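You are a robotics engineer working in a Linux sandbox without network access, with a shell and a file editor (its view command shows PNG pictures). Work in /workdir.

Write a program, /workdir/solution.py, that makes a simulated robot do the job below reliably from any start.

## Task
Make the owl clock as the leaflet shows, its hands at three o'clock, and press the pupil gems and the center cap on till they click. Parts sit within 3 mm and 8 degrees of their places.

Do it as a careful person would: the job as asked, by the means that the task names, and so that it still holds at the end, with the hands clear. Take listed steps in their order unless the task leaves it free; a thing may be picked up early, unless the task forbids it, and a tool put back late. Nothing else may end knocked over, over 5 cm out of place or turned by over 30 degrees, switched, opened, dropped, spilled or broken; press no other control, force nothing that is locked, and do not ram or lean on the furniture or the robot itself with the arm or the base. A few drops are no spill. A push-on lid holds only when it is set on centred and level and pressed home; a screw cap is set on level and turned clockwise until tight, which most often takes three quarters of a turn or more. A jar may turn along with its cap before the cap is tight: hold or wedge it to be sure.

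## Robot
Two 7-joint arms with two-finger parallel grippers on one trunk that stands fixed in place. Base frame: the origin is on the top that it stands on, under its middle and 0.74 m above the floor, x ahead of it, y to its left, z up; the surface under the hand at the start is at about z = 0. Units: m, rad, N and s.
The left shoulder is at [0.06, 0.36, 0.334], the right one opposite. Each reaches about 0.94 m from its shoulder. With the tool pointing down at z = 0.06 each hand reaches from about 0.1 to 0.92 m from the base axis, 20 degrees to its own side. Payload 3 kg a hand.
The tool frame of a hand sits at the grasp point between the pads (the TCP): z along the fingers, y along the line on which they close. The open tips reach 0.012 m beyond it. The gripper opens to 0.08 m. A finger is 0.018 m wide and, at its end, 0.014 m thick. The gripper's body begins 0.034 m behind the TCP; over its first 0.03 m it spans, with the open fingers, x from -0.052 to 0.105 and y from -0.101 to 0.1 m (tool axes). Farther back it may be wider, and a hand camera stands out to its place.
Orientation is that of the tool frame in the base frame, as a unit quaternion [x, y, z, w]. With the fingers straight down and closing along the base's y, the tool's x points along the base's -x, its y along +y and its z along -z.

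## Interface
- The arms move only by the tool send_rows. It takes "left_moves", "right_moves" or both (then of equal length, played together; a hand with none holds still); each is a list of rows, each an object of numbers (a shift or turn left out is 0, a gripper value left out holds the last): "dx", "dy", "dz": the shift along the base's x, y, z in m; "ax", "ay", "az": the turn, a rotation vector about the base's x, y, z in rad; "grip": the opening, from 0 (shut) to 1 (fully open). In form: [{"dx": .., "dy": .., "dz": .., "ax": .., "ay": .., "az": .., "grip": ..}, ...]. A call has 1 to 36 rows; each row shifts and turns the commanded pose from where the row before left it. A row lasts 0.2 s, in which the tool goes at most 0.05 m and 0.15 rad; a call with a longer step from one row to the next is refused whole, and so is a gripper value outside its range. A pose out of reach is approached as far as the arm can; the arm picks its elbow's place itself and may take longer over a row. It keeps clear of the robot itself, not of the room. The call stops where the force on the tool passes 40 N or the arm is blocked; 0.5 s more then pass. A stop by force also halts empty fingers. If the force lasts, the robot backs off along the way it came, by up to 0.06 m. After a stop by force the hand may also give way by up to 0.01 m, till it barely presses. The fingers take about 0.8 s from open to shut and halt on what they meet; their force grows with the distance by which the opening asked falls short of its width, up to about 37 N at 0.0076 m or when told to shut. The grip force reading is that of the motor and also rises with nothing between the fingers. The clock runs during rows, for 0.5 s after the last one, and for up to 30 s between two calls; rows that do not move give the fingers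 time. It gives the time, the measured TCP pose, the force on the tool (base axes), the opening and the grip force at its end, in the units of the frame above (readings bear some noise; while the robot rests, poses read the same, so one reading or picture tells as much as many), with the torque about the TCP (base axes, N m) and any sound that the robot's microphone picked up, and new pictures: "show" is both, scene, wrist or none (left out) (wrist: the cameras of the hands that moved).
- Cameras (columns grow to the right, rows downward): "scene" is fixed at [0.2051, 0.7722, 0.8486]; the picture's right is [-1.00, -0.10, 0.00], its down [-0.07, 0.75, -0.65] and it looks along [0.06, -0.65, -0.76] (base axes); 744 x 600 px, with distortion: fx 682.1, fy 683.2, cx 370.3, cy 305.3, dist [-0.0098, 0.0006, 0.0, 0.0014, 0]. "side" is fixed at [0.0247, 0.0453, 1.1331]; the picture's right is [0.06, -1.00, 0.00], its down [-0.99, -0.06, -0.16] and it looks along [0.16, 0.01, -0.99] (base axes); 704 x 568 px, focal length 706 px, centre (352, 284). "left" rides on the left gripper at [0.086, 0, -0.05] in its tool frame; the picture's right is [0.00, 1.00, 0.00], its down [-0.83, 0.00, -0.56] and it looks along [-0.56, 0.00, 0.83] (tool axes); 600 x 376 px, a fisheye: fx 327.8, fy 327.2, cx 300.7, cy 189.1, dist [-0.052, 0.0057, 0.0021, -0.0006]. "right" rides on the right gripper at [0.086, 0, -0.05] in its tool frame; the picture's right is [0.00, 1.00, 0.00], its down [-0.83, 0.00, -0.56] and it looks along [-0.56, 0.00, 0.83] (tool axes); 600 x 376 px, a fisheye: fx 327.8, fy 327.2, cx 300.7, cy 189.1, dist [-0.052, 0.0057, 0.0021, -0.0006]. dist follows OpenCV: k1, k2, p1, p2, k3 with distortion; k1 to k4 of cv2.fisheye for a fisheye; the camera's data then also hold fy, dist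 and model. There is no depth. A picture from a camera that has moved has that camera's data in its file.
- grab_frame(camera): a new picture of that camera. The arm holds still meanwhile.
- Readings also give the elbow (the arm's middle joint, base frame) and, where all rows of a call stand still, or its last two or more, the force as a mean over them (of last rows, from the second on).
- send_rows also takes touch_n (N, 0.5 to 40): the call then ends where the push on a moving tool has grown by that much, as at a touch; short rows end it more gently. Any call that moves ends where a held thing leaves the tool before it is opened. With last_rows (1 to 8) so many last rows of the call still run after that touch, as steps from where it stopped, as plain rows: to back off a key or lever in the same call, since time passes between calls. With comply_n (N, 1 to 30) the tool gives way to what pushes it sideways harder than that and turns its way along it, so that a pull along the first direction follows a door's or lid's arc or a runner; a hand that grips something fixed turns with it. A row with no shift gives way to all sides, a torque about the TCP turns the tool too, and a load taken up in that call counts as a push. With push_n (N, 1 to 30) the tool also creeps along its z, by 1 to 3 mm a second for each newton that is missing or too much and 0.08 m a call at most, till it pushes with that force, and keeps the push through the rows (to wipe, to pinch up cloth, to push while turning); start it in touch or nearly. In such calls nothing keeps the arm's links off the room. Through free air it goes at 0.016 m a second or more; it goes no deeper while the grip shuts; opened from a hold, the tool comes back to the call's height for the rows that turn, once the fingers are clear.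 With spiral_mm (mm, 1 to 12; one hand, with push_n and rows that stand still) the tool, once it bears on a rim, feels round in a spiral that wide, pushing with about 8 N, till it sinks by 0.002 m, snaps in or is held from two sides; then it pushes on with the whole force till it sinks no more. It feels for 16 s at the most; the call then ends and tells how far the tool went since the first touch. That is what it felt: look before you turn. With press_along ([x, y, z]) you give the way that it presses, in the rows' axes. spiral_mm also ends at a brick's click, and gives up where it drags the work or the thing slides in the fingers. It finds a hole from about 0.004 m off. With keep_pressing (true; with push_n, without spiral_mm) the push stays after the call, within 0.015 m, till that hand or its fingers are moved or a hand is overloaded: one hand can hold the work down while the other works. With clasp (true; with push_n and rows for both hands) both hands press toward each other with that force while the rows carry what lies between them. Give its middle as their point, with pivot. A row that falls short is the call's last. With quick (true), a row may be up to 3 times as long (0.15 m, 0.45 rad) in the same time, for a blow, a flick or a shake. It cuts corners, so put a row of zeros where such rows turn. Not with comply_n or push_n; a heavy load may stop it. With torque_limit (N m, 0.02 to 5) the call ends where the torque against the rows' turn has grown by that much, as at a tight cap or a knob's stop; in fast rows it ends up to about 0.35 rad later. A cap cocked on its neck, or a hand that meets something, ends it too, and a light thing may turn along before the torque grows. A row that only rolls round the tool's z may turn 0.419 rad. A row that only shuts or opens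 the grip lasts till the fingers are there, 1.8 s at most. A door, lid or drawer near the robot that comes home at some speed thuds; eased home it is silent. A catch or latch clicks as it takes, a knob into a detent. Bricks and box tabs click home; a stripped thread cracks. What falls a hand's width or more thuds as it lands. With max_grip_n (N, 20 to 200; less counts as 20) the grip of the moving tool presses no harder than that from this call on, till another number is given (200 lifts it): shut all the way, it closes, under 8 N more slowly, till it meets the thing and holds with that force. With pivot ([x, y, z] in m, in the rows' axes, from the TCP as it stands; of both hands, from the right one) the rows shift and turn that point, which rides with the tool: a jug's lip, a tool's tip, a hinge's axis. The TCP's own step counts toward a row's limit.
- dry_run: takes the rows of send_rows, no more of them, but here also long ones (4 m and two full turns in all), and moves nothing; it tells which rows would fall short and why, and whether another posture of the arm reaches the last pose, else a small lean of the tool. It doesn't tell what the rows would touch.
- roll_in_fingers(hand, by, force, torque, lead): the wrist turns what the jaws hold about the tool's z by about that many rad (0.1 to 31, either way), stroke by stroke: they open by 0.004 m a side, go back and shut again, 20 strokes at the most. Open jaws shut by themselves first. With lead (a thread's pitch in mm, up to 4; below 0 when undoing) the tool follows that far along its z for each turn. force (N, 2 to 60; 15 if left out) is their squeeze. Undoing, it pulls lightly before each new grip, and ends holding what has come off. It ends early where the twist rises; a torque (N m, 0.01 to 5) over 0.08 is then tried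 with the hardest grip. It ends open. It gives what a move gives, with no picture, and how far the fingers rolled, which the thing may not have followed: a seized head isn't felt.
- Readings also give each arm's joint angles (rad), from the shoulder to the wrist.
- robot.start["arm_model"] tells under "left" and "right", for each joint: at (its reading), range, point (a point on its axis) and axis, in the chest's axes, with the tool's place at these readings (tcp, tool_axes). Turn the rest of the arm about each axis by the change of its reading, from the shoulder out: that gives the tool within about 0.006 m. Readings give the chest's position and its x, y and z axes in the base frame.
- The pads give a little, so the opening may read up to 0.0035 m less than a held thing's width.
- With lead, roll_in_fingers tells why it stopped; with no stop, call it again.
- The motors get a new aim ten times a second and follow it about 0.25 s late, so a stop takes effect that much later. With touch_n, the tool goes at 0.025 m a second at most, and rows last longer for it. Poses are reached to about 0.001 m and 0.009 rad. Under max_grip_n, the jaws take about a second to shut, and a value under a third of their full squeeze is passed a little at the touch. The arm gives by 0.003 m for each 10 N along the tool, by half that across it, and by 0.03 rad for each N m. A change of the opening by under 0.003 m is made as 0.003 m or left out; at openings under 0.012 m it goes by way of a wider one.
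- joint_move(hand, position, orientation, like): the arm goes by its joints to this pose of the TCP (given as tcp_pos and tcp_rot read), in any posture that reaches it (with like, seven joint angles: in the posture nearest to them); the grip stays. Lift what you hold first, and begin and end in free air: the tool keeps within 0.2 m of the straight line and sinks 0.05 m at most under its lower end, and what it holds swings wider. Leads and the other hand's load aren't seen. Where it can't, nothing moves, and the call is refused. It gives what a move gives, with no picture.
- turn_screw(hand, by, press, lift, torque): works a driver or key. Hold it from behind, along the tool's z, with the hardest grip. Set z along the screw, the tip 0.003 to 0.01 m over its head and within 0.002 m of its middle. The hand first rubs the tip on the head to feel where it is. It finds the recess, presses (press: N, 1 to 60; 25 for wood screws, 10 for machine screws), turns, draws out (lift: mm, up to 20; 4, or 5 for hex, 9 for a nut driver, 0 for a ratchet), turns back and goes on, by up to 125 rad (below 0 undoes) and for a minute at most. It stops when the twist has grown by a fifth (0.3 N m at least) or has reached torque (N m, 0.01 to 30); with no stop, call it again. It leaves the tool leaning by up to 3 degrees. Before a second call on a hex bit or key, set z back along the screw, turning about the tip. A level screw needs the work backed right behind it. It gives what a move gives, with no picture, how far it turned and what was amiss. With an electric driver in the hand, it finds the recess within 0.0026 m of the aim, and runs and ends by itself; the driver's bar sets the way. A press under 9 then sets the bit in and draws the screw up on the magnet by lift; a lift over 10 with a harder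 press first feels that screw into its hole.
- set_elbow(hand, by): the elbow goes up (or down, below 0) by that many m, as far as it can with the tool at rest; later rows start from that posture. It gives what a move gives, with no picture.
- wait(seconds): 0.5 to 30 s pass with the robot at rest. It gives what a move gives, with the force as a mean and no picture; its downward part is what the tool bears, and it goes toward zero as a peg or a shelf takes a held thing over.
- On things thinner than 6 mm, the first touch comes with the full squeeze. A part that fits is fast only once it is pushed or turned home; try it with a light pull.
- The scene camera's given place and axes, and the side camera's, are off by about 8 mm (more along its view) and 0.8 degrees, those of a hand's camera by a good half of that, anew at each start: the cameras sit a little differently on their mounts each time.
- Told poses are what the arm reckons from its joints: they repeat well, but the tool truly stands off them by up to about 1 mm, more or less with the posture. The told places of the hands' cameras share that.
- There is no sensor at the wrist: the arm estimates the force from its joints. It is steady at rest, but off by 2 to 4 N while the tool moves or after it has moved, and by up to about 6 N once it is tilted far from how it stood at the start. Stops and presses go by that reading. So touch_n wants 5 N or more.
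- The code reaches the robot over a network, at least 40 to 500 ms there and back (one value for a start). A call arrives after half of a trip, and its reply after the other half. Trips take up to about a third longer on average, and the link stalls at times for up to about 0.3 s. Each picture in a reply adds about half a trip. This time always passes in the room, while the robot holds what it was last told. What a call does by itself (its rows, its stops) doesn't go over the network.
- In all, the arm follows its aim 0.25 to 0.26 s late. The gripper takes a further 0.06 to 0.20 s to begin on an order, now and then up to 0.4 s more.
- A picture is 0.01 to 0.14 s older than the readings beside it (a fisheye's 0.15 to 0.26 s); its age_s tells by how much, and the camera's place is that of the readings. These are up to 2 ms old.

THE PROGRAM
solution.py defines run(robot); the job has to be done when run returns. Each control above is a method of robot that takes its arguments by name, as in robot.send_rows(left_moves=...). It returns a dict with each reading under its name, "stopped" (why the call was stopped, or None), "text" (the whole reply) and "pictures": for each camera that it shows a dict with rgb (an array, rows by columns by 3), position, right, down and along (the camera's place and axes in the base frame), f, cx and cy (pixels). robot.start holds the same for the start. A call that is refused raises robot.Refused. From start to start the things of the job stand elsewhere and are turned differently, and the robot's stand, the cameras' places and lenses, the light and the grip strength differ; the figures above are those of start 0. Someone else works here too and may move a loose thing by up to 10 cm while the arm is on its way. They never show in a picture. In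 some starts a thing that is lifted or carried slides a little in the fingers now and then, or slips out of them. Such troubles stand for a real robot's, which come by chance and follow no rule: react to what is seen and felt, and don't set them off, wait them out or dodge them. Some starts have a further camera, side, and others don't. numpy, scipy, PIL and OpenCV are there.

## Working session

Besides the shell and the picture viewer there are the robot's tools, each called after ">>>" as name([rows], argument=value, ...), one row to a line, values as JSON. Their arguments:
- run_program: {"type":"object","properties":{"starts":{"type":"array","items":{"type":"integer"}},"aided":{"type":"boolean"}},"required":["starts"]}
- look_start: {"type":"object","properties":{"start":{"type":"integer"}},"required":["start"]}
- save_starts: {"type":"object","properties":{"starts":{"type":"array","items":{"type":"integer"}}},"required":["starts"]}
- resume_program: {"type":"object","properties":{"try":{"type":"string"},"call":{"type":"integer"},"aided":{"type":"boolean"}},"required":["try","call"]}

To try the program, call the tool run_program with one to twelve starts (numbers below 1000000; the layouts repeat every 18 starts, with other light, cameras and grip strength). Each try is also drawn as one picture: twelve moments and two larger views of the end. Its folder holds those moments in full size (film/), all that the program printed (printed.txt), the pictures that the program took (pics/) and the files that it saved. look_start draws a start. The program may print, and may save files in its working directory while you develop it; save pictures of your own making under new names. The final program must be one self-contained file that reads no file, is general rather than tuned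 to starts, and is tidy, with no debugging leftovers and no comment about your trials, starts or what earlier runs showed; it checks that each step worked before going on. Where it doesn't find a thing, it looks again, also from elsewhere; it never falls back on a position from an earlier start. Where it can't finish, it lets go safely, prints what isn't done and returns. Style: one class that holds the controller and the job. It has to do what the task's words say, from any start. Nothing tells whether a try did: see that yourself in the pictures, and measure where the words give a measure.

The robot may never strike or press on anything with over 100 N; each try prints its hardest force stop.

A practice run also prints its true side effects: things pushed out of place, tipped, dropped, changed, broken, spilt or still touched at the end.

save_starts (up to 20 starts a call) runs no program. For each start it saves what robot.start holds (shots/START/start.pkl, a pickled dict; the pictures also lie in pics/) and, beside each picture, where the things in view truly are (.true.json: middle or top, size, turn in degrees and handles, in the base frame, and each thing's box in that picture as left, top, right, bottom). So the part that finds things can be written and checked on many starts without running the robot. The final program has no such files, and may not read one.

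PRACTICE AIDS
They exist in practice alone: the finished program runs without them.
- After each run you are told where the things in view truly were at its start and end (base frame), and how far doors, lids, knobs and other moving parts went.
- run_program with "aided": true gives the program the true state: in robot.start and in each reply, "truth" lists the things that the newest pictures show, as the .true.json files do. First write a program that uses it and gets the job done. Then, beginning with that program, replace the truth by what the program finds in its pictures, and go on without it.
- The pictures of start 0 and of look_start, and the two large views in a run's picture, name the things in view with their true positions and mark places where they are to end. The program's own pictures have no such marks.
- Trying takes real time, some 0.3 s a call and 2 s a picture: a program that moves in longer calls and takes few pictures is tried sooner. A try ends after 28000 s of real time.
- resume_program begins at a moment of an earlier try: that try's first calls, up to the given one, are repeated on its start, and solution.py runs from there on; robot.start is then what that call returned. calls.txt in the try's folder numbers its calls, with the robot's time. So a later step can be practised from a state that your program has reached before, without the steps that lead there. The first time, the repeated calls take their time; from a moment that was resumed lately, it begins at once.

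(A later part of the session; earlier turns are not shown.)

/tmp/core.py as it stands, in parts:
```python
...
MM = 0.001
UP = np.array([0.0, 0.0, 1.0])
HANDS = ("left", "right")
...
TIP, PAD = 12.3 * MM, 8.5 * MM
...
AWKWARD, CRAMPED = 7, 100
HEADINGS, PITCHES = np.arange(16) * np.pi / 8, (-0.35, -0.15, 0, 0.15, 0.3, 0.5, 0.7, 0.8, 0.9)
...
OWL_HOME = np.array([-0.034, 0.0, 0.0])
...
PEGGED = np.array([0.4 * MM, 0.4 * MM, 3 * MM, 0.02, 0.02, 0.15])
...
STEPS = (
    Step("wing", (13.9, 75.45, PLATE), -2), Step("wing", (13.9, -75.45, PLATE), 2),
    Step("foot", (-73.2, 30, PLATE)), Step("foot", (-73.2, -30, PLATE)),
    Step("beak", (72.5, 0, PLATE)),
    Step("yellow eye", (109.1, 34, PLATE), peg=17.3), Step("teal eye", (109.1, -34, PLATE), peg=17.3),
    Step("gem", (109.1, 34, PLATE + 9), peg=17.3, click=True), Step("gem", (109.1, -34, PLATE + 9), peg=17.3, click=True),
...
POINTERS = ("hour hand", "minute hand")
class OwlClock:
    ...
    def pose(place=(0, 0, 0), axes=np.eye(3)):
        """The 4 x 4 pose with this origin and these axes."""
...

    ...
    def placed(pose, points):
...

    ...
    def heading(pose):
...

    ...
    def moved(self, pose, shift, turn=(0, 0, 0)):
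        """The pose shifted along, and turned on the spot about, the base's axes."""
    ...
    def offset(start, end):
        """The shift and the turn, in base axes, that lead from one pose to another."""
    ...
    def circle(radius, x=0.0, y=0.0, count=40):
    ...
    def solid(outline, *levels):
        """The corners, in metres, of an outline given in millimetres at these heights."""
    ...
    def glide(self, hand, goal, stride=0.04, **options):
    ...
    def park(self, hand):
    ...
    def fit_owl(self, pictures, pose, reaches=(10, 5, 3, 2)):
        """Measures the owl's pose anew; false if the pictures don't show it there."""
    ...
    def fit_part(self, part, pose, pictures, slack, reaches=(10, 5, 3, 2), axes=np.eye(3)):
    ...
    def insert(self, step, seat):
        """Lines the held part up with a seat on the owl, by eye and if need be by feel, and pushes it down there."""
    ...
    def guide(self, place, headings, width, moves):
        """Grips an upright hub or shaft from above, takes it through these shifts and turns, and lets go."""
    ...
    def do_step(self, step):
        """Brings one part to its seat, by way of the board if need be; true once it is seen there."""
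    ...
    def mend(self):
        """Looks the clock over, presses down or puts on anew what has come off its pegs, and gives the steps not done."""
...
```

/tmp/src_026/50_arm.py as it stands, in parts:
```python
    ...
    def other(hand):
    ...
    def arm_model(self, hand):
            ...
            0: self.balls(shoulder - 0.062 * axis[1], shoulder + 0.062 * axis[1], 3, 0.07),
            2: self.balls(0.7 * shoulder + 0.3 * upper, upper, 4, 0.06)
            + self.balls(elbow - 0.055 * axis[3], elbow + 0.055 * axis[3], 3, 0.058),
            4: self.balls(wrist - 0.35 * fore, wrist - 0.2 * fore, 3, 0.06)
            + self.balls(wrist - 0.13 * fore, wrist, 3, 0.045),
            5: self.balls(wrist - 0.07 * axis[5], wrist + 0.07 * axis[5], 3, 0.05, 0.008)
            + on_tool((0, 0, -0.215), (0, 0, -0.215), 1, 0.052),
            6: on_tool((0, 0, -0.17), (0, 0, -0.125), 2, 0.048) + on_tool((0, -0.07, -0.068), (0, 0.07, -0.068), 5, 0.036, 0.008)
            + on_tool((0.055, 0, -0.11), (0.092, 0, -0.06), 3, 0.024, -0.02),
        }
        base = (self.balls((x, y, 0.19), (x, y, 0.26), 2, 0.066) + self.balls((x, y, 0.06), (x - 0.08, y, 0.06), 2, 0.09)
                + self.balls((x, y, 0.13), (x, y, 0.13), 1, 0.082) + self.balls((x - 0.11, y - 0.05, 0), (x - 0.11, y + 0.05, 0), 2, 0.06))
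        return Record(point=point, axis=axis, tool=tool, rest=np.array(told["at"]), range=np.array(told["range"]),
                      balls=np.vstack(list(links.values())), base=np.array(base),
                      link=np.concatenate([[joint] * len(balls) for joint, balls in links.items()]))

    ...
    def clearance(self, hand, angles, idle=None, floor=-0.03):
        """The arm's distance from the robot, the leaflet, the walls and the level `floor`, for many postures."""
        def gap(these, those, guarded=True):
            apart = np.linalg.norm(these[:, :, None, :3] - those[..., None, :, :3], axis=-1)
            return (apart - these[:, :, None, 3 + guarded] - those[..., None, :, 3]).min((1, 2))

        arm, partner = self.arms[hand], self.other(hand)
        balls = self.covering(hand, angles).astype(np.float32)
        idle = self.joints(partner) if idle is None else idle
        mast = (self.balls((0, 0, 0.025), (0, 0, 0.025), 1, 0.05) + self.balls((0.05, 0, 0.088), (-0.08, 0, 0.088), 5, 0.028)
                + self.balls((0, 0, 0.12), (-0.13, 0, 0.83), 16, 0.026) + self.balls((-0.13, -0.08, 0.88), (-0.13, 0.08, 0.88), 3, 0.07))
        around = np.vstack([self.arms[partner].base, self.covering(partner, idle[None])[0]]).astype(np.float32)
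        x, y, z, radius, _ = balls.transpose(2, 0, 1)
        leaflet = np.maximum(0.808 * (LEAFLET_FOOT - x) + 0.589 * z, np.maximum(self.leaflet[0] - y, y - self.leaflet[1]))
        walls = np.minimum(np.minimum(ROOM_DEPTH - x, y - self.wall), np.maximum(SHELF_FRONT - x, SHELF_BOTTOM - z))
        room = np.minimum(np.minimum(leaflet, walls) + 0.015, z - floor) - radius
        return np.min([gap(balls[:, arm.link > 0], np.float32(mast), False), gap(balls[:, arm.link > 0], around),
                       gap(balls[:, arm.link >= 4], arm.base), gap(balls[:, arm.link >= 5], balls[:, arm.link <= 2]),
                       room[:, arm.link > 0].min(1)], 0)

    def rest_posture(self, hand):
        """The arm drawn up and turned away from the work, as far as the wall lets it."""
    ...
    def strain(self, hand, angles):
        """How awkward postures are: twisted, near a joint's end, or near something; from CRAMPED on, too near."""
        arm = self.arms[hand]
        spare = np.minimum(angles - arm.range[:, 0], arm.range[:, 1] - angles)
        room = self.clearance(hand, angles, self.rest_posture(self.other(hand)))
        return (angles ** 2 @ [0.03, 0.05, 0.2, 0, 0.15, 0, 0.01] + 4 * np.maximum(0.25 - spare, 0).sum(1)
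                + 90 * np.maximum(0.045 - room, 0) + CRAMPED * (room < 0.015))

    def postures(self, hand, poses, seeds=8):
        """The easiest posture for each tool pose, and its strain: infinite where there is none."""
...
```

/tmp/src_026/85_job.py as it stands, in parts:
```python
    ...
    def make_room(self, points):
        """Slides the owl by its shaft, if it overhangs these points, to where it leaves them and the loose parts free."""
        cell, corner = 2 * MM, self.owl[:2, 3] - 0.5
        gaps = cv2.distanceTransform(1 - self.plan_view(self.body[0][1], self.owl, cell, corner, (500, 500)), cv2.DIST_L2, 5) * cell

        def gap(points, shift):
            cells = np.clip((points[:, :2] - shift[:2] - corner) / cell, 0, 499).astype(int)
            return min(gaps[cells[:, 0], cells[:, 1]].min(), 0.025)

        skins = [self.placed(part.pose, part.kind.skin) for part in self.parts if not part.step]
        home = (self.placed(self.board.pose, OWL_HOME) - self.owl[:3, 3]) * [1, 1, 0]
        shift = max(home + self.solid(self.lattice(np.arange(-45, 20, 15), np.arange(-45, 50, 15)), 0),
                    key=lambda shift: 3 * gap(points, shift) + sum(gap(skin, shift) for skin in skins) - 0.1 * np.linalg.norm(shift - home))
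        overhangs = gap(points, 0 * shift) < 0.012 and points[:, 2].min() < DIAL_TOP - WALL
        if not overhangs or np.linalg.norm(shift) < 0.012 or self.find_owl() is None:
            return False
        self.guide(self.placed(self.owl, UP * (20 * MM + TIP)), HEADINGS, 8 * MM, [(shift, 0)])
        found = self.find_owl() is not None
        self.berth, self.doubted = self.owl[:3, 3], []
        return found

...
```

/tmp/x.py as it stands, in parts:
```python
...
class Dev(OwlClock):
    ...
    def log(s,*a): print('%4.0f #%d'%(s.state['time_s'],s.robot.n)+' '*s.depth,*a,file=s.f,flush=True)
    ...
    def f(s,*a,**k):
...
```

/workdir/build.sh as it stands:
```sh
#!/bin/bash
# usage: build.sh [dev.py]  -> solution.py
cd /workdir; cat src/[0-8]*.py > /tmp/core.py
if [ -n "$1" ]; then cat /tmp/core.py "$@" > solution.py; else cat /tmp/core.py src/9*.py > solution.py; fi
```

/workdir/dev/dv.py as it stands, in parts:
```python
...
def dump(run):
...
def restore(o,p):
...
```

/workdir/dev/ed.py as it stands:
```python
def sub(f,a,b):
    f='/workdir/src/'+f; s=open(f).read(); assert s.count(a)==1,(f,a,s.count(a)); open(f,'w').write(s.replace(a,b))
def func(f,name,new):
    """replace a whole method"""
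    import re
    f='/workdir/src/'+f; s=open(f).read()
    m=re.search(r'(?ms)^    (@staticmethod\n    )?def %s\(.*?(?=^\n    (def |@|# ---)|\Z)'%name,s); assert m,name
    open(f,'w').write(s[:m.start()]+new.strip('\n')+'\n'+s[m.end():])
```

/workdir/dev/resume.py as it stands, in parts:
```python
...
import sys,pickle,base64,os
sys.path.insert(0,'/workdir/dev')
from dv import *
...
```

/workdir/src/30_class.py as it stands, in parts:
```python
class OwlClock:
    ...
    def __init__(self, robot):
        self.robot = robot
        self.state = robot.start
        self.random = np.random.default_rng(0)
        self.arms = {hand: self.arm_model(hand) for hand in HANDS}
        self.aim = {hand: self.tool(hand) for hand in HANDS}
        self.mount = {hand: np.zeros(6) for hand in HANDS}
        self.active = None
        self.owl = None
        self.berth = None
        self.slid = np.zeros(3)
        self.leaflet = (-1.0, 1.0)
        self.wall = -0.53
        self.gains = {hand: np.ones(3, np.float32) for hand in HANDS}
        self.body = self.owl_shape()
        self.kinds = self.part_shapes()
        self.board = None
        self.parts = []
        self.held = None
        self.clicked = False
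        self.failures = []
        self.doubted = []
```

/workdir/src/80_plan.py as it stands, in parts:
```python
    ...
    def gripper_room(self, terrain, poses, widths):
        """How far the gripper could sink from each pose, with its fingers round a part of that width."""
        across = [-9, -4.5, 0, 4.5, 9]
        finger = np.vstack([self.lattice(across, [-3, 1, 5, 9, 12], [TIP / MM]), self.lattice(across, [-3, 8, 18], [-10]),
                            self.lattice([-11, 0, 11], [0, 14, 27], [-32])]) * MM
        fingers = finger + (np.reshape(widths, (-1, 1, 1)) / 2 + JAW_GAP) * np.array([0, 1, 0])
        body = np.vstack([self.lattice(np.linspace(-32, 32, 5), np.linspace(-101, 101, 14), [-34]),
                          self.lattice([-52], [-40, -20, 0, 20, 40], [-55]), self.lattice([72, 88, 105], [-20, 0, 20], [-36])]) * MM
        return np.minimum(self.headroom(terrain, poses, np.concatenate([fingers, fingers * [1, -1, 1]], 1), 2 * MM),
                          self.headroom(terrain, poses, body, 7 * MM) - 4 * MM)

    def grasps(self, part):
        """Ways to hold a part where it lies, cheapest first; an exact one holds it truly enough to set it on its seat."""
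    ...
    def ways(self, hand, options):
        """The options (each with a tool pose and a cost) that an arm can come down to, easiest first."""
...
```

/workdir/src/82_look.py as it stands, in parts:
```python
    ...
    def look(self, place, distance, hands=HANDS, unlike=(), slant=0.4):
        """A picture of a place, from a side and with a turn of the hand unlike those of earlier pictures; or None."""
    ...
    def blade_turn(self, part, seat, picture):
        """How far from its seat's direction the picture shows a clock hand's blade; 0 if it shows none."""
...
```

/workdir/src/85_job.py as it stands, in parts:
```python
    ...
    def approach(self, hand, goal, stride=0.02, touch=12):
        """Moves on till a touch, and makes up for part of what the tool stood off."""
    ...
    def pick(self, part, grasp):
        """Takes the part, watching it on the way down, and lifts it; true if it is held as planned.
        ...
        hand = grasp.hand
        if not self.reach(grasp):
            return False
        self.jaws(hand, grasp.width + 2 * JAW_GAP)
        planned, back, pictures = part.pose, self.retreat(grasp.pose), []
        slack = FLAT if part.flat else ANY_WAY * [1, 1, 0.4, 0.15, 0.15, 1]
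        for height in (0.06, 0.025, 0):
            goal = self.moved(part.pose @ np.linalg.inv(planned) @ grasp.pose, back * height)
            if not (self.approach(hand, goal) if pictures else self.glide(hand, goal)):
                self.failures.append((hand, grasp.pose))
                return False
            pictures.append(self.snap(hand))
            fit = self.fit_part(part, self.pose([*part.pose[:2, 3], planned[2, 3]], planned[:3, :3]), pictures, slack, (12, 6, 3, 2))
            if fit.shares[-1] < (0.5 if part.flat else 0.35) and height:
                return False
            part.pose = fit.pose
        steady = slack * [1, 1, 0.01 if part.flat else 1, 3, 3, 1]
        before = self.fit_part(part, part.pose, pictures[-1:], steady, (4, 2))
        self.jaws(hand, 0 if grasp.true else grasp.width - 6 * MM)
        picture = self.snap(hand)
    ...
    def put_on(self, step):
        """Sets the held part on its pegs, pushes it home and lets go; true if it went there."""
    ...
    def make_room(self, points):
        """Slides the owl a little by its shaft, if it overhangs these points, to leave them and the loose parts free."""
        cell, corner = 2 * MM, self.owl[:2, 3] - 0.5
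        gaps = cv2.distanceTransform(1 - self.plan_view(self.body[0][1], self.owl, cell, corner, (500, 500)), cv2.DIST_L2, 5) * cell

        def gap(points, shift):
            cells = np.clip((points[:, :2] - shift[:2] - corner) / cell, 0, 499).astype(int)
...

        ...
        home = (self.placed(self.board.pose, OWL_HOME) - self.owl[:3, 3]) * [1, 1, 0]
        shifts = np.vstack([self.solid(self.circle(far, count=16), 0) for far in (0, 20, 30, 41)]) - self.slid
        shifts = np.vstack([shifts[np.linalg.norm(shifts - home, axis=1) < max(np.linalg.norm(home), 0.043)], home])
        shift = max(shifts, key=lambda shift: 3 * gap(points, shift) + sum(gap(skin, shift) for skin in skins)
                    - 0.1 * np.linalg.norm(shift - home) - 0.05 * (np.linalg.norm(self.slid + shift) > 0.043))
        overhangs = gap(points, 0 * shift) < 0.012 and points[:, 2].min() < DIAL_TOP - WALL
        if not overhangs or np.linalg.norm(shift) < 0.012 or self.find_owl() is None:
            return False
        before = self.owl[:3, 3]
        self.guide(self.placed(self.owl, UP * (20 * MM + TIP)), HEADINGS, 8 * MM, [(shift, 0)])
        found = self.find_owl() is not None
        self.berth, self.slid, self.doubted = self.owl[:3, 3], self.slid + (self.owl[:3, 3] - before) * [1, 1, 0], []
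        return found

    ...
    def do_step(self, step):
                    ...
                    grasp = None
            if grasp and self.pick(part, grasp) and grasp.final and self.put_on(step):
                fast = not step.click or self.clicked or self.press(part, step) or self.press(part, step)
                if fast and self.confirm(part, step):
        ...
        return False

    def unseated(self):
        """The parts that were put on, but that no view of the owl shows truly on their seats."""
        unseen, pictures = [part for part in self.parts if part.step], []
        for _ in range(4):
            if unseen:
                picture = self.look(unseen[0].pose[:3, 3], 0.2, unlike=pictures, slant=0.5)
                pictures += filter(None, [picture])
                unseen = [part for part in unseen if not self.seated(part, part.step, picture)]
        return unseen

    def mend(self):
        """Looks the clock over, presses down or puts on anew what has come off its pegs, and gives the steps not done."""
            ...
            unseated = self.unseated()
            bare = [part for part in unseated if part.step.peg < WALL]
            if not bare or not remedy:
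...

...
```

```bash
cd /workdir && cat > /tmp/e.py <<'E'
import sys; sys.path.insert(0,'/workdir/dev')
from ed import *
sub('50_arm.py','(x, y, 0.13), 1, 0.082)','(x, y, 0.13), 1, 0.092)')
sub('50_arm.py','3, 0.024, -0.02)','3, 0.024, -0.017)')
sub('80_plan.py','body, 7 * MM) - 4 * MM)','body, 7 * MM) - 1.5 * MM)')
E
python3 /tmp/e.py; cat > /tmp/t.py <<'E'
import sys; sys.path.insert(0,'/workdir/dev')
from dv import *
o,D=dump('026_start114')
p=[p for p in D if p.by=='look' and any(x['name']=='minute hand' for x in p.state['parts'])][-8]
restore(o,p)
part=[x for x in o.parts if x.name=='minute hand'][0]
P=part.pose.copy()
for d in ([0,0,0],[0,-1.5,0],[-1,-2.5,-0.5],[1,1,0.6]):
  part.pose=o.moved(P,np.array(d)*MM); print(d)
  G=o.grasps(part)
  for hand in HANDS:
    W=o.ways(hand,G)
    for w in W[:4]:
        a,_=o.postures(hand,w.pose[None])
        print(' ',hand,'%.1f g%.1f'%(w.total,w.cost),'head %.0f'%np.degrees(o.heading(w.pose@np.diag([-1,1,-1,1]))),'tilt %.2f'%np.arccos(-w.pose[2,2]),w.pose[:3,3]*1e3,'room %.0f'%(1e3*o.clearance(hand,a,o.rest_posture(o.other(hand)))[0]),w.true)
E
python3 /tmp/t.py
```

```text
[0, 0, 0]
  left 5.6 g3.0 head -108 tilt 0.35 [  97.   -238.34   16.27] room 18 False
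  right 5.3 g2.3 head 95 tilt 0.90 [  96.43 -234.69   16.62] room 17 True
[0, -1.5, 0]
  left 5.7 g3.0 head -108 tilt 0.35 [  97.   -239.84   16.27] room 16 False
  right 5.2 g2.3 head 95 tilt 0.90 [  96.43 -236.19   16.62] room 18 True
[-1, -2.5, -0.5]
  left 5.8 g3.0 head -108 tilt 0.35 [  96.   -240.84   16.24] room 15 False
  right 5.2 g2.3 head 95 tilt 0.90 [  95.43 -237.19   16.62] room 19 True
  right 6.1 g3.3 head 72 tilt 0.90 [  97.12 -237.39   16.62] room 19 False
[1, 1, 0.6]
  left 5.4 g3.0 head -108 tilt 0.35 [  98.   -237.34   16.87] room 19 False
  left 5.7 g3.6 head -108 tilt 0.35 [  99.16 -233.77   16.24] room 23 False
  left 6.4 g3.6 head -108 tilt 0.35 [  96.85 -240.92   18.24] room 16 False
  right 5.3 g2.3 head 95 tilt 0.90 [  97.43 -233.69   17.12] room 17 True
```

```bash
cd /workdir && cat > /tmp/e.py <<'E'
import sys; sys.path.insert(0,'/workdir/dev')
from ed import *
sub('50_arm.py','''        room = np.minimum(np.minimum(leaflet, walls) + 0.015, z - floor) - radius
''','''        room = np.minimum(np.minimum(leaflet, walls) + 0.015, z - floor) - radius
        room -= 0.01 * (room < 0.015)
''')
sub('50_arm.py','+ CRAMPED * (room < 0.015))','+ 2 * (room < 0.015) + CRAMPED * (room < 0.005))')
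E
python3 /tmp/e.py; python3 /tmp/t.py | head -8;  python3 dev/resume.py 026_start114 124
```

```text
[0, 0, 0]
  left 5.6 g3.0 head -108 tilt 0.35 [  97.   -238.34   16.27] room 18 False
  left 7.3 g2.0 head -85 tilt 0.35 [  96.72 -238.31   16.27] room 9 True
  left 7.4 g2.0 head -130 tilt 0.35 [  97.25 -238.48   16.27] room 8 True
  left 7.9 g2.2 head 50 tilt 0.80 [  98.66 -236.82   17.43] room 11 True
  right 5.3 g2.3 head 95 tilt 0.90 [  96.43 -234.69   16.62] room 17 True
  right 8.0 g2.2 head 95 tilt 0.80 [  96.55 -236.14   17.43] room 11 True
  right 8.0 g2.2 head 50 tilt 0.80 [  98.66 -236.82   17.43] room 11 True
```

>>> resume_program(try="026_start114", call=566)

```text
start 114: the program ran to its end; ended at 977 s after 174 calls; force stops 0; side effects: none; picture: runs/029_start114/film.png
truly, at the start (base frame, m): owl clock body middle [0.325, -0.02, 0.036], turned -90.0 degrees; owl wing middle [0.337, 0.29, 0.014], turned 0.0 degrees; yellow eye disc middle [0.435, -0.222, 0.014], turned -13.0 degrees; owl foot middle [0.246, 0.315, 0.012], turned -162.0 degrees; owl wing middle [0.416, -0.35, 0.014], turned -26.0 degrees; teal eye disc middle [0.405, 0.186, 0.014], turned 83.0 degrees; owl foot middle [0.174, 0.247, 0.014], turned 30.0 degrees; owl beak middle [0.319, -0.17, 0.014], turned -70.0 degrees; hour hand middle [0.127, -0.138, 0.005], turned -124.0 degrees; minute hand middle [0.08, -0.247, 0.005], turned 117.0 degrees; pupil gem middle [0.305, 0.099, 0.016], turned -19.0 degrees; pupil gem middle [0.274, 0.159, 0.016], turned 126.0 degrees; center cap middle [0.336, -0.233, 0.016], turned -49.0 degrees; owl clock leaflet middle [0.595, -0.02, 0.133], turned -90.0 degrees; beige project board middle [0.325, -0.02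, 0.005], turned -90.0 degrees
truly, at the end (base frame, m): owl clock body middle [0.325, -0.017, 0.036], turned -90.0 degrees; owl wing middle [0.301, 0.059, 0.039], turned -92.0 degrees; yellow eye disc middle [0.4, 0.017, 0.039], turned 17.0 degrees; owl foot middle [0.215, -0.047, 0.039], turned -90.0 degrees; owl wing middle [0.301, -0.092, 0.039], turned -88.0 degrees; teal eye disc middle [0.399, -0.05, 0.039], turned 0.0 degrees; owl foot middle [0.214, 0.013, 0.039], turned -90.0 degrees; owl beak middle [0.362, -0.016, 0.039], turned -90.0 degrees; hour hand middle [0.29, -0.027, 0.04], turned -180.0 degrees; minute hand middle [0.309, -0.016, 0.049], turned -90.0 degrees; pupil gem middle [0.4, 0.018, 0.05], turned 33.0 degrees; pupil gem middle [0.4, -0.05, 0.05], turned 70.0 degrees; center cap middle [0.291, -0.017, 0.061], turned 22.0 degrees; beige project board middle [0.325, -0.02, 0.005], turned -90.0 degrees; owl clock leaflet middle [0.595, -0.02, 0.133], turned -90.0 degrees
```

```bash
cd /workdir; grep -n "fit seated owl" runs/026_start116/log.txt | awk '{print $2,$3,$6,$7}' | sed -n '7p;8p;9p' ; grep "SEATED teal" runs/026_start116/log.txt | head -1 | cut -c1-80; grep "SEATED minute" runs/026_start116/log.txt | cut -c1-60;  grep -B2 "SEATED teal" runs/026_start116/log.txt | head -2 | cut -c1-80; grep -B2 "SEATED minute" runs/026_start116/log.txt | grep "owl" | cut -c1-60
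```

```text
633 #504 owl [115]
744 #594 owl [136]
789 #634 owl [145]
 633 #504  SEATED teal eye[352.2 -15.4  33.5] h88 l0 -> True
 981 #798  SEATED minute hand[245.   21.7  43.1] h-2 l0 -> T
 985 #802  SEATED minute hand[245.   21.5  43.7] h-2 l0 -> T
1082 #884  SEATED minute hand[245.5  21.1  44. ] h-2 l0 -> T
1085 #887  SEATED minute hand[245.8  20.9  43.9] h-2 l0 -> T
 633 #504   fit seated owl [115] s0.98 n299 [ 0.3  0.1 -0.3] [-0.  -0.1  0.2]
 633 #504   fit seated teal [115] s0.87 n125 [ 0.2  0.2 -0. ] [-0.1  0.  -0. ]
 981 #798   fit seated owl [178] s1.00 n380 [-0.2 -0.1 -0.4]
 985 #802   fit seated owl [179] s0.98 n359 [ 0.  -0.  -0.1]
1082 #884   fit seated owl [197] s0.98 n300 [ 0.  -0.   0.2]
1085 #887   fit seated owl [198] s0.98 n302 [ 0.  -0.   0.1]
```

```bash
cd /workdir && cat > /tmp/w.py <<'E'
def work(d):
    step=[s for s in STEPS if all(p.step is not s for p in d.parts)][0]
    base=d.way_out
    def wo(*a):
        r=base(*a); d.log('WAYOUT',r*1e3); return r
    d.way_out=wo
    d.do_step(step); d.mend()
    home=(d.placed(d.board.pose,OWL_HOME)-d.owl[:3,3])*[1,1,0]; d.log('HOME',home*1e3)
    d.guide(d.placed(d.owl, UP*(20*MM+TIP)), HEADINGS, 8*MM, [(home,0)])
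    d.park(d.active)
E
python3 dev/resume.py 026_start116 116 /tmp/w.py
```

```text
(no output)
```

>>> resume_program(try="026_start116", call=504)

```text
start 116: the program ran to its end; ended at 797 s after 124 calls; force stops 0; side effects: none; picture: runs/030_start116/film.png
truly, at the start (base frame, m): owl clock body middle [0.325, -0.02, 0.036], turned -90.0 degrees; owl wing middle [0.297, 0.316, 0.013], turned -12.0 degrees; yellow eye disc middle [0.4, -0.195, 0.014], turned -90.0 degrees; owl foot middle [0.129, 0.107, 0.005], turned -78.0 degrees; owl wing middle [0.347, -0.338, 0.014], turned 125.0 degrees; teal eye disc middle [0.414, 0.199, 0.014], turned -63.0 degrees; owl foot middle [0.208, 0.27, 0.014], turned 65.0 degrees; owl beak middle [0.465, -0.172, 0.014], turned 128.0 degrees; hour hand middle [0.152, -0.177, 0.01], turned 71.0 degrees; minute hand middle [0.163, -0.245, 0.013], turned -153.0 degrees; pupil gem middle [0.294, 0.116, 0.016], turned -169.0 degrees; pupil gem middle [0.278, 0.154, 0.016], turned -126.0 degrees; center cap middle [0.32, -0.225, 0.016], turned -90.0 degrees; owl clock leaflet middle [0.599, -0.025, 0.133], turned -90.0 degrees
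truly, at the end (base frame, m): owl clock body middle [0.325, -0.02, 0.036], turned -90.0 degrees; owl wing middle [0.301, 0.055, 0.039], turned -92.0 degrees; yellow eye disc middle [0.4, 0.014, 0.039], turned -97.0 degrees; owl foot middle [0.214, 0.01, 0.039], turned -90.0 degrees; owl wing middle [0.3, -0.096, 0.039], turned -88.0 degrees; teal eye disc middle [0.4, -0.054, 0.039], turned -150.0 degrees; owl foot middle [0.214, -0.05, 0.039], turned -90.0 degrees; owl beak middle [0.362, -0.02, 0.039], turned -90.0 degrees; hour hand middle [0.152, -0.176, 0.01], turned 71.0 degrees; minute hand middle [0.163, -0.245, 0.013], turned -154.0 degrees; pupil gem middle [0.4, 0.014, 0.05], turned -112.0 degrees; pupil gem middle [0.278, 0.154, 0.016], turned -127.0 degrees; center cap middle [0.32, -0.225, 0.016], turned -90.0 degrees
```

```bash
cd /workdir && grep -E "WAYOUT|HOME|PLAN|MEND|PICK" runs/030_start116/log.txt | cut -c1-150; cat > /tmp/w.py <<'E'
def work(d):
    d.log(d.mend())
    d.park(d.active)
E
python3 dev/resume.py 026_start116 179 /tmp/w.py
```

```text
 646 #10  PLAN gem[294.2 116.1   8.3] h90 l0 -> way(right False tot1.6 g1.5 w18 at[297. 123.  23.] z[0.0, 0.0, -1.0] yaw68)
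 653 #15  PICK gem[294.2 116.1   8.3] h90 l0 -> False
 668 #25  PLAN gem[294.1 116.2   8.4] h86 l0 -> way(right False tot1.6 g1.5 w18 at[295. 123.  23.] z[0.0, 0.0, -1.0] yaw86)
 674 #30  PICK gem[294.1 116.2   8.4] h86 l0 -> False
 689 #40  PLAN gem[294.1 116.2   8.4] h92 l0 -> way(right False tot1.7 g1.5 w18 at[297. 123.  23.] z[0.0, 0.0, -1.0] yaw-110)
 705 #54   WAYOUT [13.9  5.7  0. ]
 709 #57  PICK gem[294.  115.7   7.9] h92 l0 -> True
 732 #73  PLAN gem[337.9 142.7   8.6] h-169 l0 -> way(right True tot0.6 g0.5 w18 at[338. 143.  23.] z[0.0, 0.0, -1.0] yaw56)
 746 #87   WAYOUT [0. 0. 0.]
 748 #89  PICK gem[337.7 142.4   8.8] h-169 l0 -> True
 777 #113 MEND -> ..
 777 #113 HOME [ 46.1 -43.2  -0. ]
```

>>> resume_program(try="026_start116", call=802)

```text
start 116: the program ran to its end; ended at 1029 s after 14 calls; force stops 0; side effects: none; picture: runs/031_start116/film.png
truly, at the start (base frame, m): owl clock body middle [0.325, -0.02, 0.036], turned -90.0 degrees; owl wing middle [0.297, 0.316, 0.013], turned -12.0 degrees; yellow eye disc middle [0.4, -0.195, 0.014], turned -90.0 degrees; owl foot middle [0.129, 0.107, 0.005], turned -78.0 degrees; owl wing middle [0.347, -0.338, 0.014], turned 125.0 degrees; teal eye disc middle [0.414, 0.199, 0.014], turned -63.0 degrees; owl foot middle [0.208, 0.27, 0.014], turned 65.0 degrees; owl beak middle [0.465, -0.172, 0.014], turned 128.0 degrees; hour hand middle [0.152, -0.177, 0.01], turned 71.0 degrees; minute hand middle [0.163, -0.245, 0.013], turned -153.0 degrees; pupil gem middle [0.294, 0.116, 0.016], turned -169.0 degrees; pupil gem middle [0.278, 0.154, 0.016], turned -126.0 degrees; center cap middle [0.32, -0.225, 0.016], turned -90.0 degrees; owl clock leaflet middle [0.599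, -0.025, 0.133], turned -90.0 degrees
truly, at the end (base frame, m): owl clock body middle [0.279, 0.019, 0.036], turned -92.0 degrees; owl wing middle [0.257, 0.094, 0.044], turned -97.0 degrees; yellow eye disc middle [0.355, 0.051, 0.039], turned -99.0 degrees; owl foot middle [0.169, 0.054, 0.039], turned -93.0 degrees; owl wing middle [0.252, -0.054, 0.039], turned -90.0 degrees; teal eye disc middle [0.353, -0.016, 0.039], turned -152.0 degrees; owl foot middle [0.167, -0.006, 0.039], turned -93.0 degrees; owl beak middle [0.316, 0.018, 0.039], turned -92.0 degrees; hour hand middle [0.244, 0.011, 0.04], turned 176.0 degrees; minute hand middle [0.269, 0.044, 0.039], turned 60.0 degrees; pupil gem middle [0.355, 0.051, 0.05], turned -101.0 degrees; pupil gem middle [0.352, -0.017, 0.05], turned 146.0 degrees; center cap middle [0.32, -0.225, 0.016], turned -90.0 degrees
```

```bash
cd /workdir; cut -c1-170 runs/031_start116/log.txt | head -40; cat runs/031_start116/printed.txt; tail -16 runs/031_start116/calls.txt | head -4;  sed -n 800,804p runs/026_start116/calls.txt
```

```text
1007 #3    fit seated owl [0] s0.95 n317 [ 0.5 -1.2 -0.5] [-0.1 -0.  -0.2]
1007 #3    fit seated pink [0] s0.89 n118 [-0.1  0.1  0.2] [ 0.2 -0.1 -0.6]
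1007 #3   SEATED foot[173.3  53.1  33.1] h-2 l0 -> True
1007 #3    fit seated owl [0] s0.95 n316 [ 0.  -0.  -0.4] [-0.1 -0.   0. ]
1007 #3    fit seated pink [0] s0.94 n135 [-0.1  0.3  0.5] [ 0.  -0.4 -0.3]
1007 #3   SEATED foot[170.9  -6.8  33.2] h-2 l0 -> True
1007 #3    fit seated owl [0] s0.95 n316 [ 0.  -0.  -0.5] [-0.1 -0.  -0. ]
1007 #3    fit seated teal [0] s1.00 n42 [0.  0.3 0.5] [-0.1  0.   0. ]
1007 #3   SEATED teal eye[352.9 -18.2  33.2] h-2 l0 -> True
1007 #3    fit seated owl [0] s0.94 n314 [ 0.   0.  -0.5] [-0.1 -0.   0. ]
1007 #3    fit seated red [0] s0.96 n44 [0.  0.1 0.3] [-0.   0.1  1.4]
1007 #3   SEATED hour hand[245.3  20.2  34.3] h-92 l0 -> True
1007 #3    fit seated owl [0] s0.95 n315 [-0.   0.  -0.5] [-0.1 -0.  -0. ]
1007 #3    fit seated blue [0] s0.05 n4 [ 0.  -0.1  0.2] [0.1 0.  0.1]
1007 #3   SEATED minute hand[245.3  20.2  43.3] h-2 l0 -> False
1007 #3    fit seated owl [0] s0.95 n315 [-0.  -0.  -0.5] [-0.1 -0.  -0. ]
1007 #3    fit seated dark [0] s1.00 n33 [ 0.  -0.   0.1] [ 0.  0. -0.]
1007 #3   SEATED gem[352.9 -18.2  42.2] h-2 l0 -> True
1007 #3    fit seated owl [0] s0.95 n316 [ 0.   0.  -0.5] [-0.1 -0.   0. ]
1007 #3    fit seated dark [0] s1.00 n32 [ 0.  -0.   0.2] [ 0.  0. -0.]
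1007 #3   SEATED gem[355.6  49.8  42.1] h-2 l0 -> True
1007 #3    fit seated owl [0] s0.95 n316 [-0.  -0.  -0.4] [-0.1 -0.  -0. ]
1007 #3    fit seated purple [0] s0.82 n68 [-0.   0.1  2.6] [ 1.1 -0.2 -0.3]
1007 #3   SEATED wing[262.2  95.   33.1] h-4 l0 -> False
1007 #3    fit seated owl [0] s0.95 n315 [ 0.  -0.  -0.5] [-0.1 -0.  -0. ]
1007 #3    fit seated purple [0] s0.77 n112 [ 0.1  0.3 -0.1] [-0.6  0.2  0.1]
1007 #3   SEATED wing[256.1 -55.8  33.2] h-0 l0 -> True
1007 #3    fit seated owl [0] s0.95 n316 [ 0.   0.  -0.5] [-0.1 -0.  -0. ]
1007 #3    fit seated orange [0] s0.85 n47 [-0.  -0.1  0.3] [-0.1 -0.1 -0.2]
1007 #3   SEATED beak[317.7  17.3  33.2] h-2 l0 -> True
1007 #3    fit seated owl [0] s0.95 n316 [ 0.   0.  -0.5] [-0.1 -0.  -0. ]
1007 #3    fit seated yellow [0] s1.00 n40 [-0.   0.1  0.1] [-0.  0. -0.]
1007 #3   SEATED yellow eye[355.6  49.8  33.1] h-2 l0 -> True
1013 #6    fit seated owl [1] s0.96 n349 [-0.5  0.6 -0.2] [-0.1  0.   0. ]
1013 #6    fit seated blue [1] s0.04 n5 [ 0.1  0.1 -0.5] [-0.1  0.1 -0.1]
1013 #6   SEATED minute hand[244.8  20.8  43.6] h-2 l0 -> False
1013 #6    fit seated owl [1] s0.96 n339 [ 0.  -0.  -0.2] [-0.1 -0.   0. ]
1013 #6    fit seated purple [1] s0.69 n106 [-0.3 -1.6  4.8] [ 1.3 -3.1 -4.3]
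1013 #6   SEATED wing[261.7  95.6  33.3] h-4 l0 -> False
1019 #9    fit seated owl [2] s0.97 n342 [ 0.3  0.1 -0.4] [-0.1  0.1  0. ]
801 1002.4 s wait
802 1002.4 s grab_frame
803 1005.7 s joint_move
804 1006.7 s wait
800 987.9 s joint_move
801 989.0 s wait
802 989.1 s grab_frame
803 994.5 s joint_move
804 995.5 s wait
```

```bash
cd /workdir && tail -12 runs/031_start116/log.txt | cut -c1-200
```

```text
1019 #9    fit seated owl [2] s0.97 n345 [-0.   0.  -0.4] [-0.1  0.1 -0. ]
1019 #9    fit seated purple [2] s0.72 n103 [-0.4 -0.2  3.1] [ 3.6 -3.7 -3.4]
1019 #9   SEATED wing[261.9  95.7  33.1] h-4 l0 -> False
1024 #12    fit seated owl [3] s0.98 n356 [-0.2 -0.2  0. ] [-0.1  0.  -0. ]
1024 #12    fit seated blue [3] s0.08 n10 [-0.1 -0.2  5.5] [ 0.2 -0.2  0.1]
1024 #12   SEATED minute hand[244.9  20.6  43.8] h-2 l0 -> False
1024 #12    fit seated owl [3] s0.98 n355 [-0. -0. -0.] [-0.1 -0.  -0. ]
1024 #12    fit seated purple [3] s0.63 n97 [-0.4 -1.3  2. ] [ 1.2 -1.8 -3.1]
1024 #12   SEATED wing[261.8  95.4  33.5] h-4 l0 -> True
1024 #12  UNSEATED -> ..
1024 #12 MEND -> ..
1024 #12 [Step(name='minute hand', place=(0, 0, 9.8), turn=0, peg=28, click=False), Step(name='cap', place=(0, 0, 18.8), turn=0, peg=28, click=True)]
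```

```bash
cd /workdir && cat > /tmp/e.py <<'E'
import sys; sys.path.insert(0,'/workdir/dev')
from ed import *
func('82_look.py','seated','''
    def seated(self, part, step, *pictures):
        """Whether these pictures together show the part down on its seat; notes how far it is turned there."""
        pictures = list(filter(None, pictures))
        if not pictures or not self.fit_owl(pictures, self.owl):
            return False
        seat = self.owl @ self.seat(step)
        turn = self.blade_turn(part, seat, pictures[-1]) if step.name in POINTERS else 0
        fit = self.fit_part(part, self.moved(seat, 0, UP * turn), pictures, PEGGED, (6, 3, 2))
        off = self.offset(self.moved(seat, 0, UP * turn), fit.pose)
        part.askew = turn + off[5]
        borne_out = fit.points > 15 and fit.support > (0.3 if step.click else 0.6)
        return borne_out and np.linalg.norm(off[:3]) < 2.5 * MM and np.linalg.norm(off[3:5]) < 0.09
''')
func('85_job.py','unseated','''
    def unseated(self):
        """The parts that were put on, but that views from several sides don't show truly on their seats."""
        unseen, pictures = [part for part in self.parts if part.step], []
        for turn in range(6):
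            if unseen:
                place = self.placed(self.owl, [0.02, 0, 0]) if turn < 3 else unseen[0].pose[:3, 3]
                pictures += filter(None, [self.look(place, 0.2, unlike=pictures, slant=0.5)])
                unseen = [part for part in unseen if turn < 2 or not self.seated(part, part.step, *pictures[-3:])]
        return unseen
''')
sub('85_job.py','''            if not (self.approach(hand, goal) if pictures else self.glide(hand, goal)):
                self.failures.append((hand, grasp.pose))
                return False
''','''            if not (self.approach(hand, goal) if pictures else self.glide(hand, goal)):
                return False
''')
sub('85_job.py','''            if grasp and self.pick(part, grasp) and grasp.final and self.put_on(step):
''','''            picked = grasp and self.pick(part, grasp)
            if grasp and not picked:
                self.failures.append((grasp.hand, grasp.pose))
            if picked and grasp.final and self.put_on(step):
''')
sub('85_job.py','''        shifts = np.vstack([self.solid(self.circle(far, count=16), 0) for far in (0, 20, 30, 41)]) - self.slid
        shifts = np.vstack([shifts[np.linalg.norm(shifts - home, axis=1) < max(np.linalg.norm(home), 0.043)], home])
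        shift = max(shifts, key=lambda shift: 3 * gap(points, shift) + sum(gap(skin, shift) for skin in skins)
                    - 0.1 * np.linalg.norm(shift - home) - 0.05 * (np.linalg.norm(self.slid + shift) > 0.043))
''','''        shifts = home + np.vstack([self.solid(self.circle(far, count=16), 0) for far in (0, 14, 27, 40)])
        shift = max(shifts[shifts[:, 0] < home[0] + 0.016],
                    key=lambda shift: 3 * gap(points, shift) + sum(gap(skin, shift) for skin in skins) - 0.1 * np.linalg.norm(shift - home))
''')
sub('85_job.py','''        before = self.owl[:3, 3]
        self.guide(self.placed(self.owl, UP * (20''','''        self.guide(self.placed(self.owl, UP * (20''')
sub('85_job.py','''self.berth, self.slid, self.doubted = self.owl[:3, 3], self.slid + (self.owl[:3, 3] - before) * [1, 1, 0], []''','''self.berth, self.doubted = self.owl[:3, 3], []''')
sub('30_class.py','        self.slid = np.zeros(3)\n','')
E
python3 /tmp/e.py; cat > /tmp/t.py <<'E'
import sys; sys.path.insert(0,'/workdir/dev')
from dv import *
import itertools
o,D=dump('026_start116')
restore(o,D[198])
for ks in itertools.combinations(range(197,202),3):
    P=[D[k] for k in ks]; o.fit_owl(P,o.owl); out=''
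    for part in o.parts:
        seat=o.owl@o.seat(part.step); f=o.fit_part(part,seat,P,PEGGED,(6,3,2)); e=o.offset(seat,f.pose)
        out+=' %s %.2f %.1f|'%(part.name[:2],f.support,1e3*np.linalg.norm(e[:3]))
    print(out)
E
python3 /tmp/t.py
```

```text
 fo 0.89 0.4| fo 0.88 0.2| te 1.00 0.4| ho 0.96 0.3| mi 0.78 0.3| ca 0.77 0.3| ge 0.98 0.6| ge 1.00 0.2| wi 0.80 5.3| wi 0.88 0.1| be 0.90 0.2| ye 1.00 0.4|
 fo 0.90 0.7| fo 0.87 0.7| te 1.00 0.7| ho 0.97 0.7| mi 0.81 0.7| ca 0.67 0.6| ge 0.00 0.0| ge 0.92 0.8| wi 0.76 5.4| wi 0.92 0.3| be 0.92 1.2| ye 1.00 0.9|
 fo 0.88 0.6| fo 0.88 0.6| te 1.00 0.3| ho 0.97 0.5| mi 0.86 0.5| ca 0.78 0.4| ge 0.98 0.5| ge 0.92 0.6| wi 0.71 5.5| wi 0.90 0.1| be 0.87 0.6| ye 1.00 0.7|
 fo 0.90 0.4| fo 0.87 0.3| te 1.00 0.6| ho 0.97 0.4| mi 0.78 0.4| ca 0.65 0.4| ge 0.98 0.9| ge 0.92 0.2| wi 0.82 5.2| wi 0.90 0.1| be 0.93 0.7| ye 1.00 0.5|
 fo 0.88 0.3| fo 0.87 0.2| te 1.00 0.4| ho 0.96 0.3| mi 0.83 0.3| ca 0.73 0.4| ge 0.99 0.2| ge 0.94 0.1| wi 0.76 5.4| wi 0.89 0.2| be 0.89 0.4| ye 1.00 0.4|
 fo 0.90 0.4| fo 0.85 0.4| te 1.00 0.5| ho 0.97 0.6| mi 0.84 0.5| ca 0.63 0.6| ge 0.98 0.2| ge 0.88 0.2| wi 0.72 5.4| wi 0.92 0.0| be 0.92 0.9| ye 1.00 0.5|
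 fo 0.91 0.6| fo 0.89 0.5| te 1.00 0.8| ho 0.97 0.4| mi 0.79 0.5| ca 0.65 0.6| ge 1.00 0.8| ge 0.95 0.5| wi 0.86 5.5| wi 0.86 0.4| be 0.95 0.5| ye 1.00 0.7|
 fo 0.89 0.6| fo 0.89 0.4| te 1.00 0.3| ho 0.97 0.3| mi 0.82 0.4| ca 0.77 0.4| ge 0.99 0.3| ge 0.95 0.3| wi 0.81 5.7| wi 0.85 0.3| be 0.92 0.3| ye 1.00 0.5|
 fo 0.91 0.8| fo 0.88 0.8| te 1.00 0.2| ho 0.98 0.7| mi 0.86 0.7| ca 0.71 0.8| ge 0.98 0.2| ge 0.90 0.8| wi 0.74 5.6| wi 0.87 0.5| be 0.94 0.8| ye 1.00 0.8|
 fo 0.92 0.4| fo 0.87 0.3| te 1.00 0.5| ho 0.98 0.3| mi 0.82 0.3| ca 0.63 0.4| ge 0.99 0.4| ge 0.91 0.1| wi 0.80 5.5| wi 0.86 0.2| be 0.94 0.4| ye 1.00 0.4|
```

```bash
cd /workdir && python3 dev/resume.py 026_start116 128 /tmp/w.py
```

```text
(no output)
```

>>> resume_program(try="026_start116", call=554)

```text
start 116: the program ran to its end; ended at 741 s after 22 calls; force stops 0; side effects: none; picture: runs/032_start116/film.png
truly, at the start (base frame, m): owl clock body middle [0.325, -0.02, 0.036], turned -90.0 degrees; owl wing middle [0.297, 0.316, 0.013], turned -12.0 degrees; yellow eye disc middle [0.4, -0.195, 0.014], turned -90.0 degrees; owl foot middle [0.129, 0.107, 0.005], turned -78.0 degrees; owl wing middle [0.347, -0.338, 0.014], turned 125.0 degrees; teal eye disc middle [0.414, 0.199, 0.014], turned -63.0 degrees; owl foot middle [0.208, 0.27, 0.014], turned 65.0 degrees; owl beak middle [0.465, -0.172, 0.014], turned 128.0 degrees; hour hand middle [0.152, -0.177, 0.01], turned 71.0 degrees; minute hand middle [0.163, -0.245, 0.013], turned -153.0 degrees; pupil gem middle [0.294, 0.116, 0.016], turned -169.0 degrees; pupil gem middle [0.278, 0.154, 0.016], turned -126.0 degrees; center cap middle [0.32, -0.225, 0.016], turned -90.0 degrees; owl clock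 leaflet middle [0.599, -0.025, 0.133], turned -90.0 degrees
truly, at the end (base frame, m): owl clock body middle [0.279, 0.02, 0.036], turned -92.0 degrees; owl wing middle [0.256, 0.095, 0.044], turned -95.0 degrees; yellow eye disc middle [0.354, 0.053, 0.039], turned -99.0 degrees; owl foot middle [0.168, 0.054, 0.039], turned -92.0 degrees; owl wing middle [0.252, -0.054, 0.039], turned -90.0 degrees; teal eye disc middle [0.352, -0.015, 0.039], turned -152.0 degrees; owl foot middle [0.166, -0.006, 0.039], turned -91.0 degrees; owl beak middle [0.316, 0.019, 0.039], turned -92.0 degrees; hour hand middle [0.152, -0.176, 0.01], turned 71.0 degrees; minute hand middle [0.163, -0.245, 0.013], turned -154.0 degrees; pupil gem middle [0.339, 0.143, 0.016], turned -53.0 degrees; pupil gem middle [0.278, 0.154, 0.016], turned -127.0 degrees; center cap middle [0.32, -0.225, 0.016], turned -90.0 degrees
```

```bash
cd /workdir && grep -v "fit seated owl\|SEATED" runs/032_start116/log.txt | cut -c1-170
```

```text
 716 #10    fit seated pink [0, 1, 2] s0.88 n259 [-0.2  0.2  0.2] [ 0.3 -0.3 -0.3]
 716 #10    fit seated pink [0, 1, 2] s0.91 n297 [-0.2 -0.1  0.3] [0.2 0.6 0.2]
 716 #10    fit seated teal [0, 1, 2] s0.91 n274 [0.2 0.4 0.1] [-0.  0.  0.]
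 716 #10    fit seated purple [0, 1, 2] s0.81 n335 [-0.3 -1.   5. ] [ 8.2 -4.6 -2.2]
 716 #10    fit seated purple [0, 1, 2] s0.94 n412 [-0.1 -0.1 -0.2] [-1.1 -0.   0. ]
 716 #10    fit seated orange [0, 1, 2] s0.87 n275 [-0.2 -0.1  0.3] [ 0.1  0.3 -0.2]
 716 #10    fit seated yellow [0, 1, 2] s0.93 n269 [0.1 0.3 0.2] [ 0.1 -0.1 -0. ]
 721 #13    fit seated purple [1, 2, 3] s0.66 n280 [-0.3 -1.1  4.7] [ 5.9 -3.7 -2.2]
 726 #16    fit seated purple [2, 3, 4] s0.61 n274 [-0.6 -1.3  4.3] [ 1.3 -3.5 -1.9]
 734 #19    fit seated purple [3, 4, 5] s0.50 n227 [-0.5 -1.   4.6] [ 2.7 -3.5 -1.9]
 734 #19 MEND -> ..
 734 #19 [Step(name='wing', place=(13.9, 75.45, -0.4), turn=-2, peg=8.3, click=False), Step(name='gem', place=(109.1, 34, 8.6), turn=0, peg=17.3, click=True), Step(name='
```

```bash
cd /workdir && sed -i 's/if part.step.peg < WALL/if part.step.peg * MM < WALL/' src/85_job.py && python3 dev/resume.py 026_start116 128 /tmp/w.py
```

```text
(no output)
```

>>> resume_program(try="026_start116", call=554)

```text
start 116: the program ran to its end; ended at 908 s after 151 calls; force stops 0; side effects: none; picture: runs/033_start116/film.png
truly, at the start (base frame, m): owl clock body middle [0.325, -0.02, 0.036], turned -90.0 degrees; owl wing middle [0.297, 0.316, 0.013], turned -12.0 degrees; yellow eye disc middle [0.4, -0.195, 0.014], turned -90.0 degrees; owl foot middle [0.129, 0.107, 0.005], turned -78.0 degrees; owl wing middle [0.347, -0.338, 0.014], turned 125.0 degrees; teal eye disc middle [0.414, 0.199, 0.014], turned -63.0 degrees; owl foot middle [0.208, 0.27, 0.014], turned 65.0 degrees; owl beak middle [0.465, -0.172, 0.014], turned 128.0 degrees; hour hand middle [0.152, -0.177, 0.01], turned 71.0 degrees; minute hand middle [0.163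, -0.245, 0.013], turned -153.0 degrees; pupil gem middle [0.294, 0.116, 0.016], turned -169.0 degrees; pupil gem middle [0.278, 0.154, 0.016], turned -126.0 degrees; center cap middle [0.32, -0.225, 0.016], turned -90.0 degrees; owl clock leaflet middle [0.599, -0.025, 0.133], turned -90.0 degrees
truly, at the end (base frame, m): owl clock body middle [0.279, 0.02, 0.036], turned -92.0 degrees; owl wing middle [0.257, 0.097, 0.039], turned -94.0 degrees; yellow eye disc middle [0.355, 0.051, 0.039], turned -97.0 degrees; owl foot middle [0.169, 0.054, 0.039], turned -92.0 degrees; owl wing middle [0.252, -0.054, 0.039], turned -90.0 degrees; teal eye disc middle [0.353, -0.017, 0.039], turned -152.0 degrees; owl foot middle [0.167, -0.005, 0.039], turned -92.0 degrees; owl beak middle [0.316, 0.019, 0.039], turned -92.0 degrees; hour hand middle [0.152, -0.176, 0.01], turned 71.0 degrees; minute hand middle [0.163, -0.245, 0.013], turned -154.0 degrees; pupil gem middle [0.339, 0.143, 0.016], turned -53.0 degrees; pupil gem middle [0.278, 0.154, 0.016], turned -127.0 degrees; center cap middle [0.32, -0.225, 0.016], turned -90.0 degrees
```

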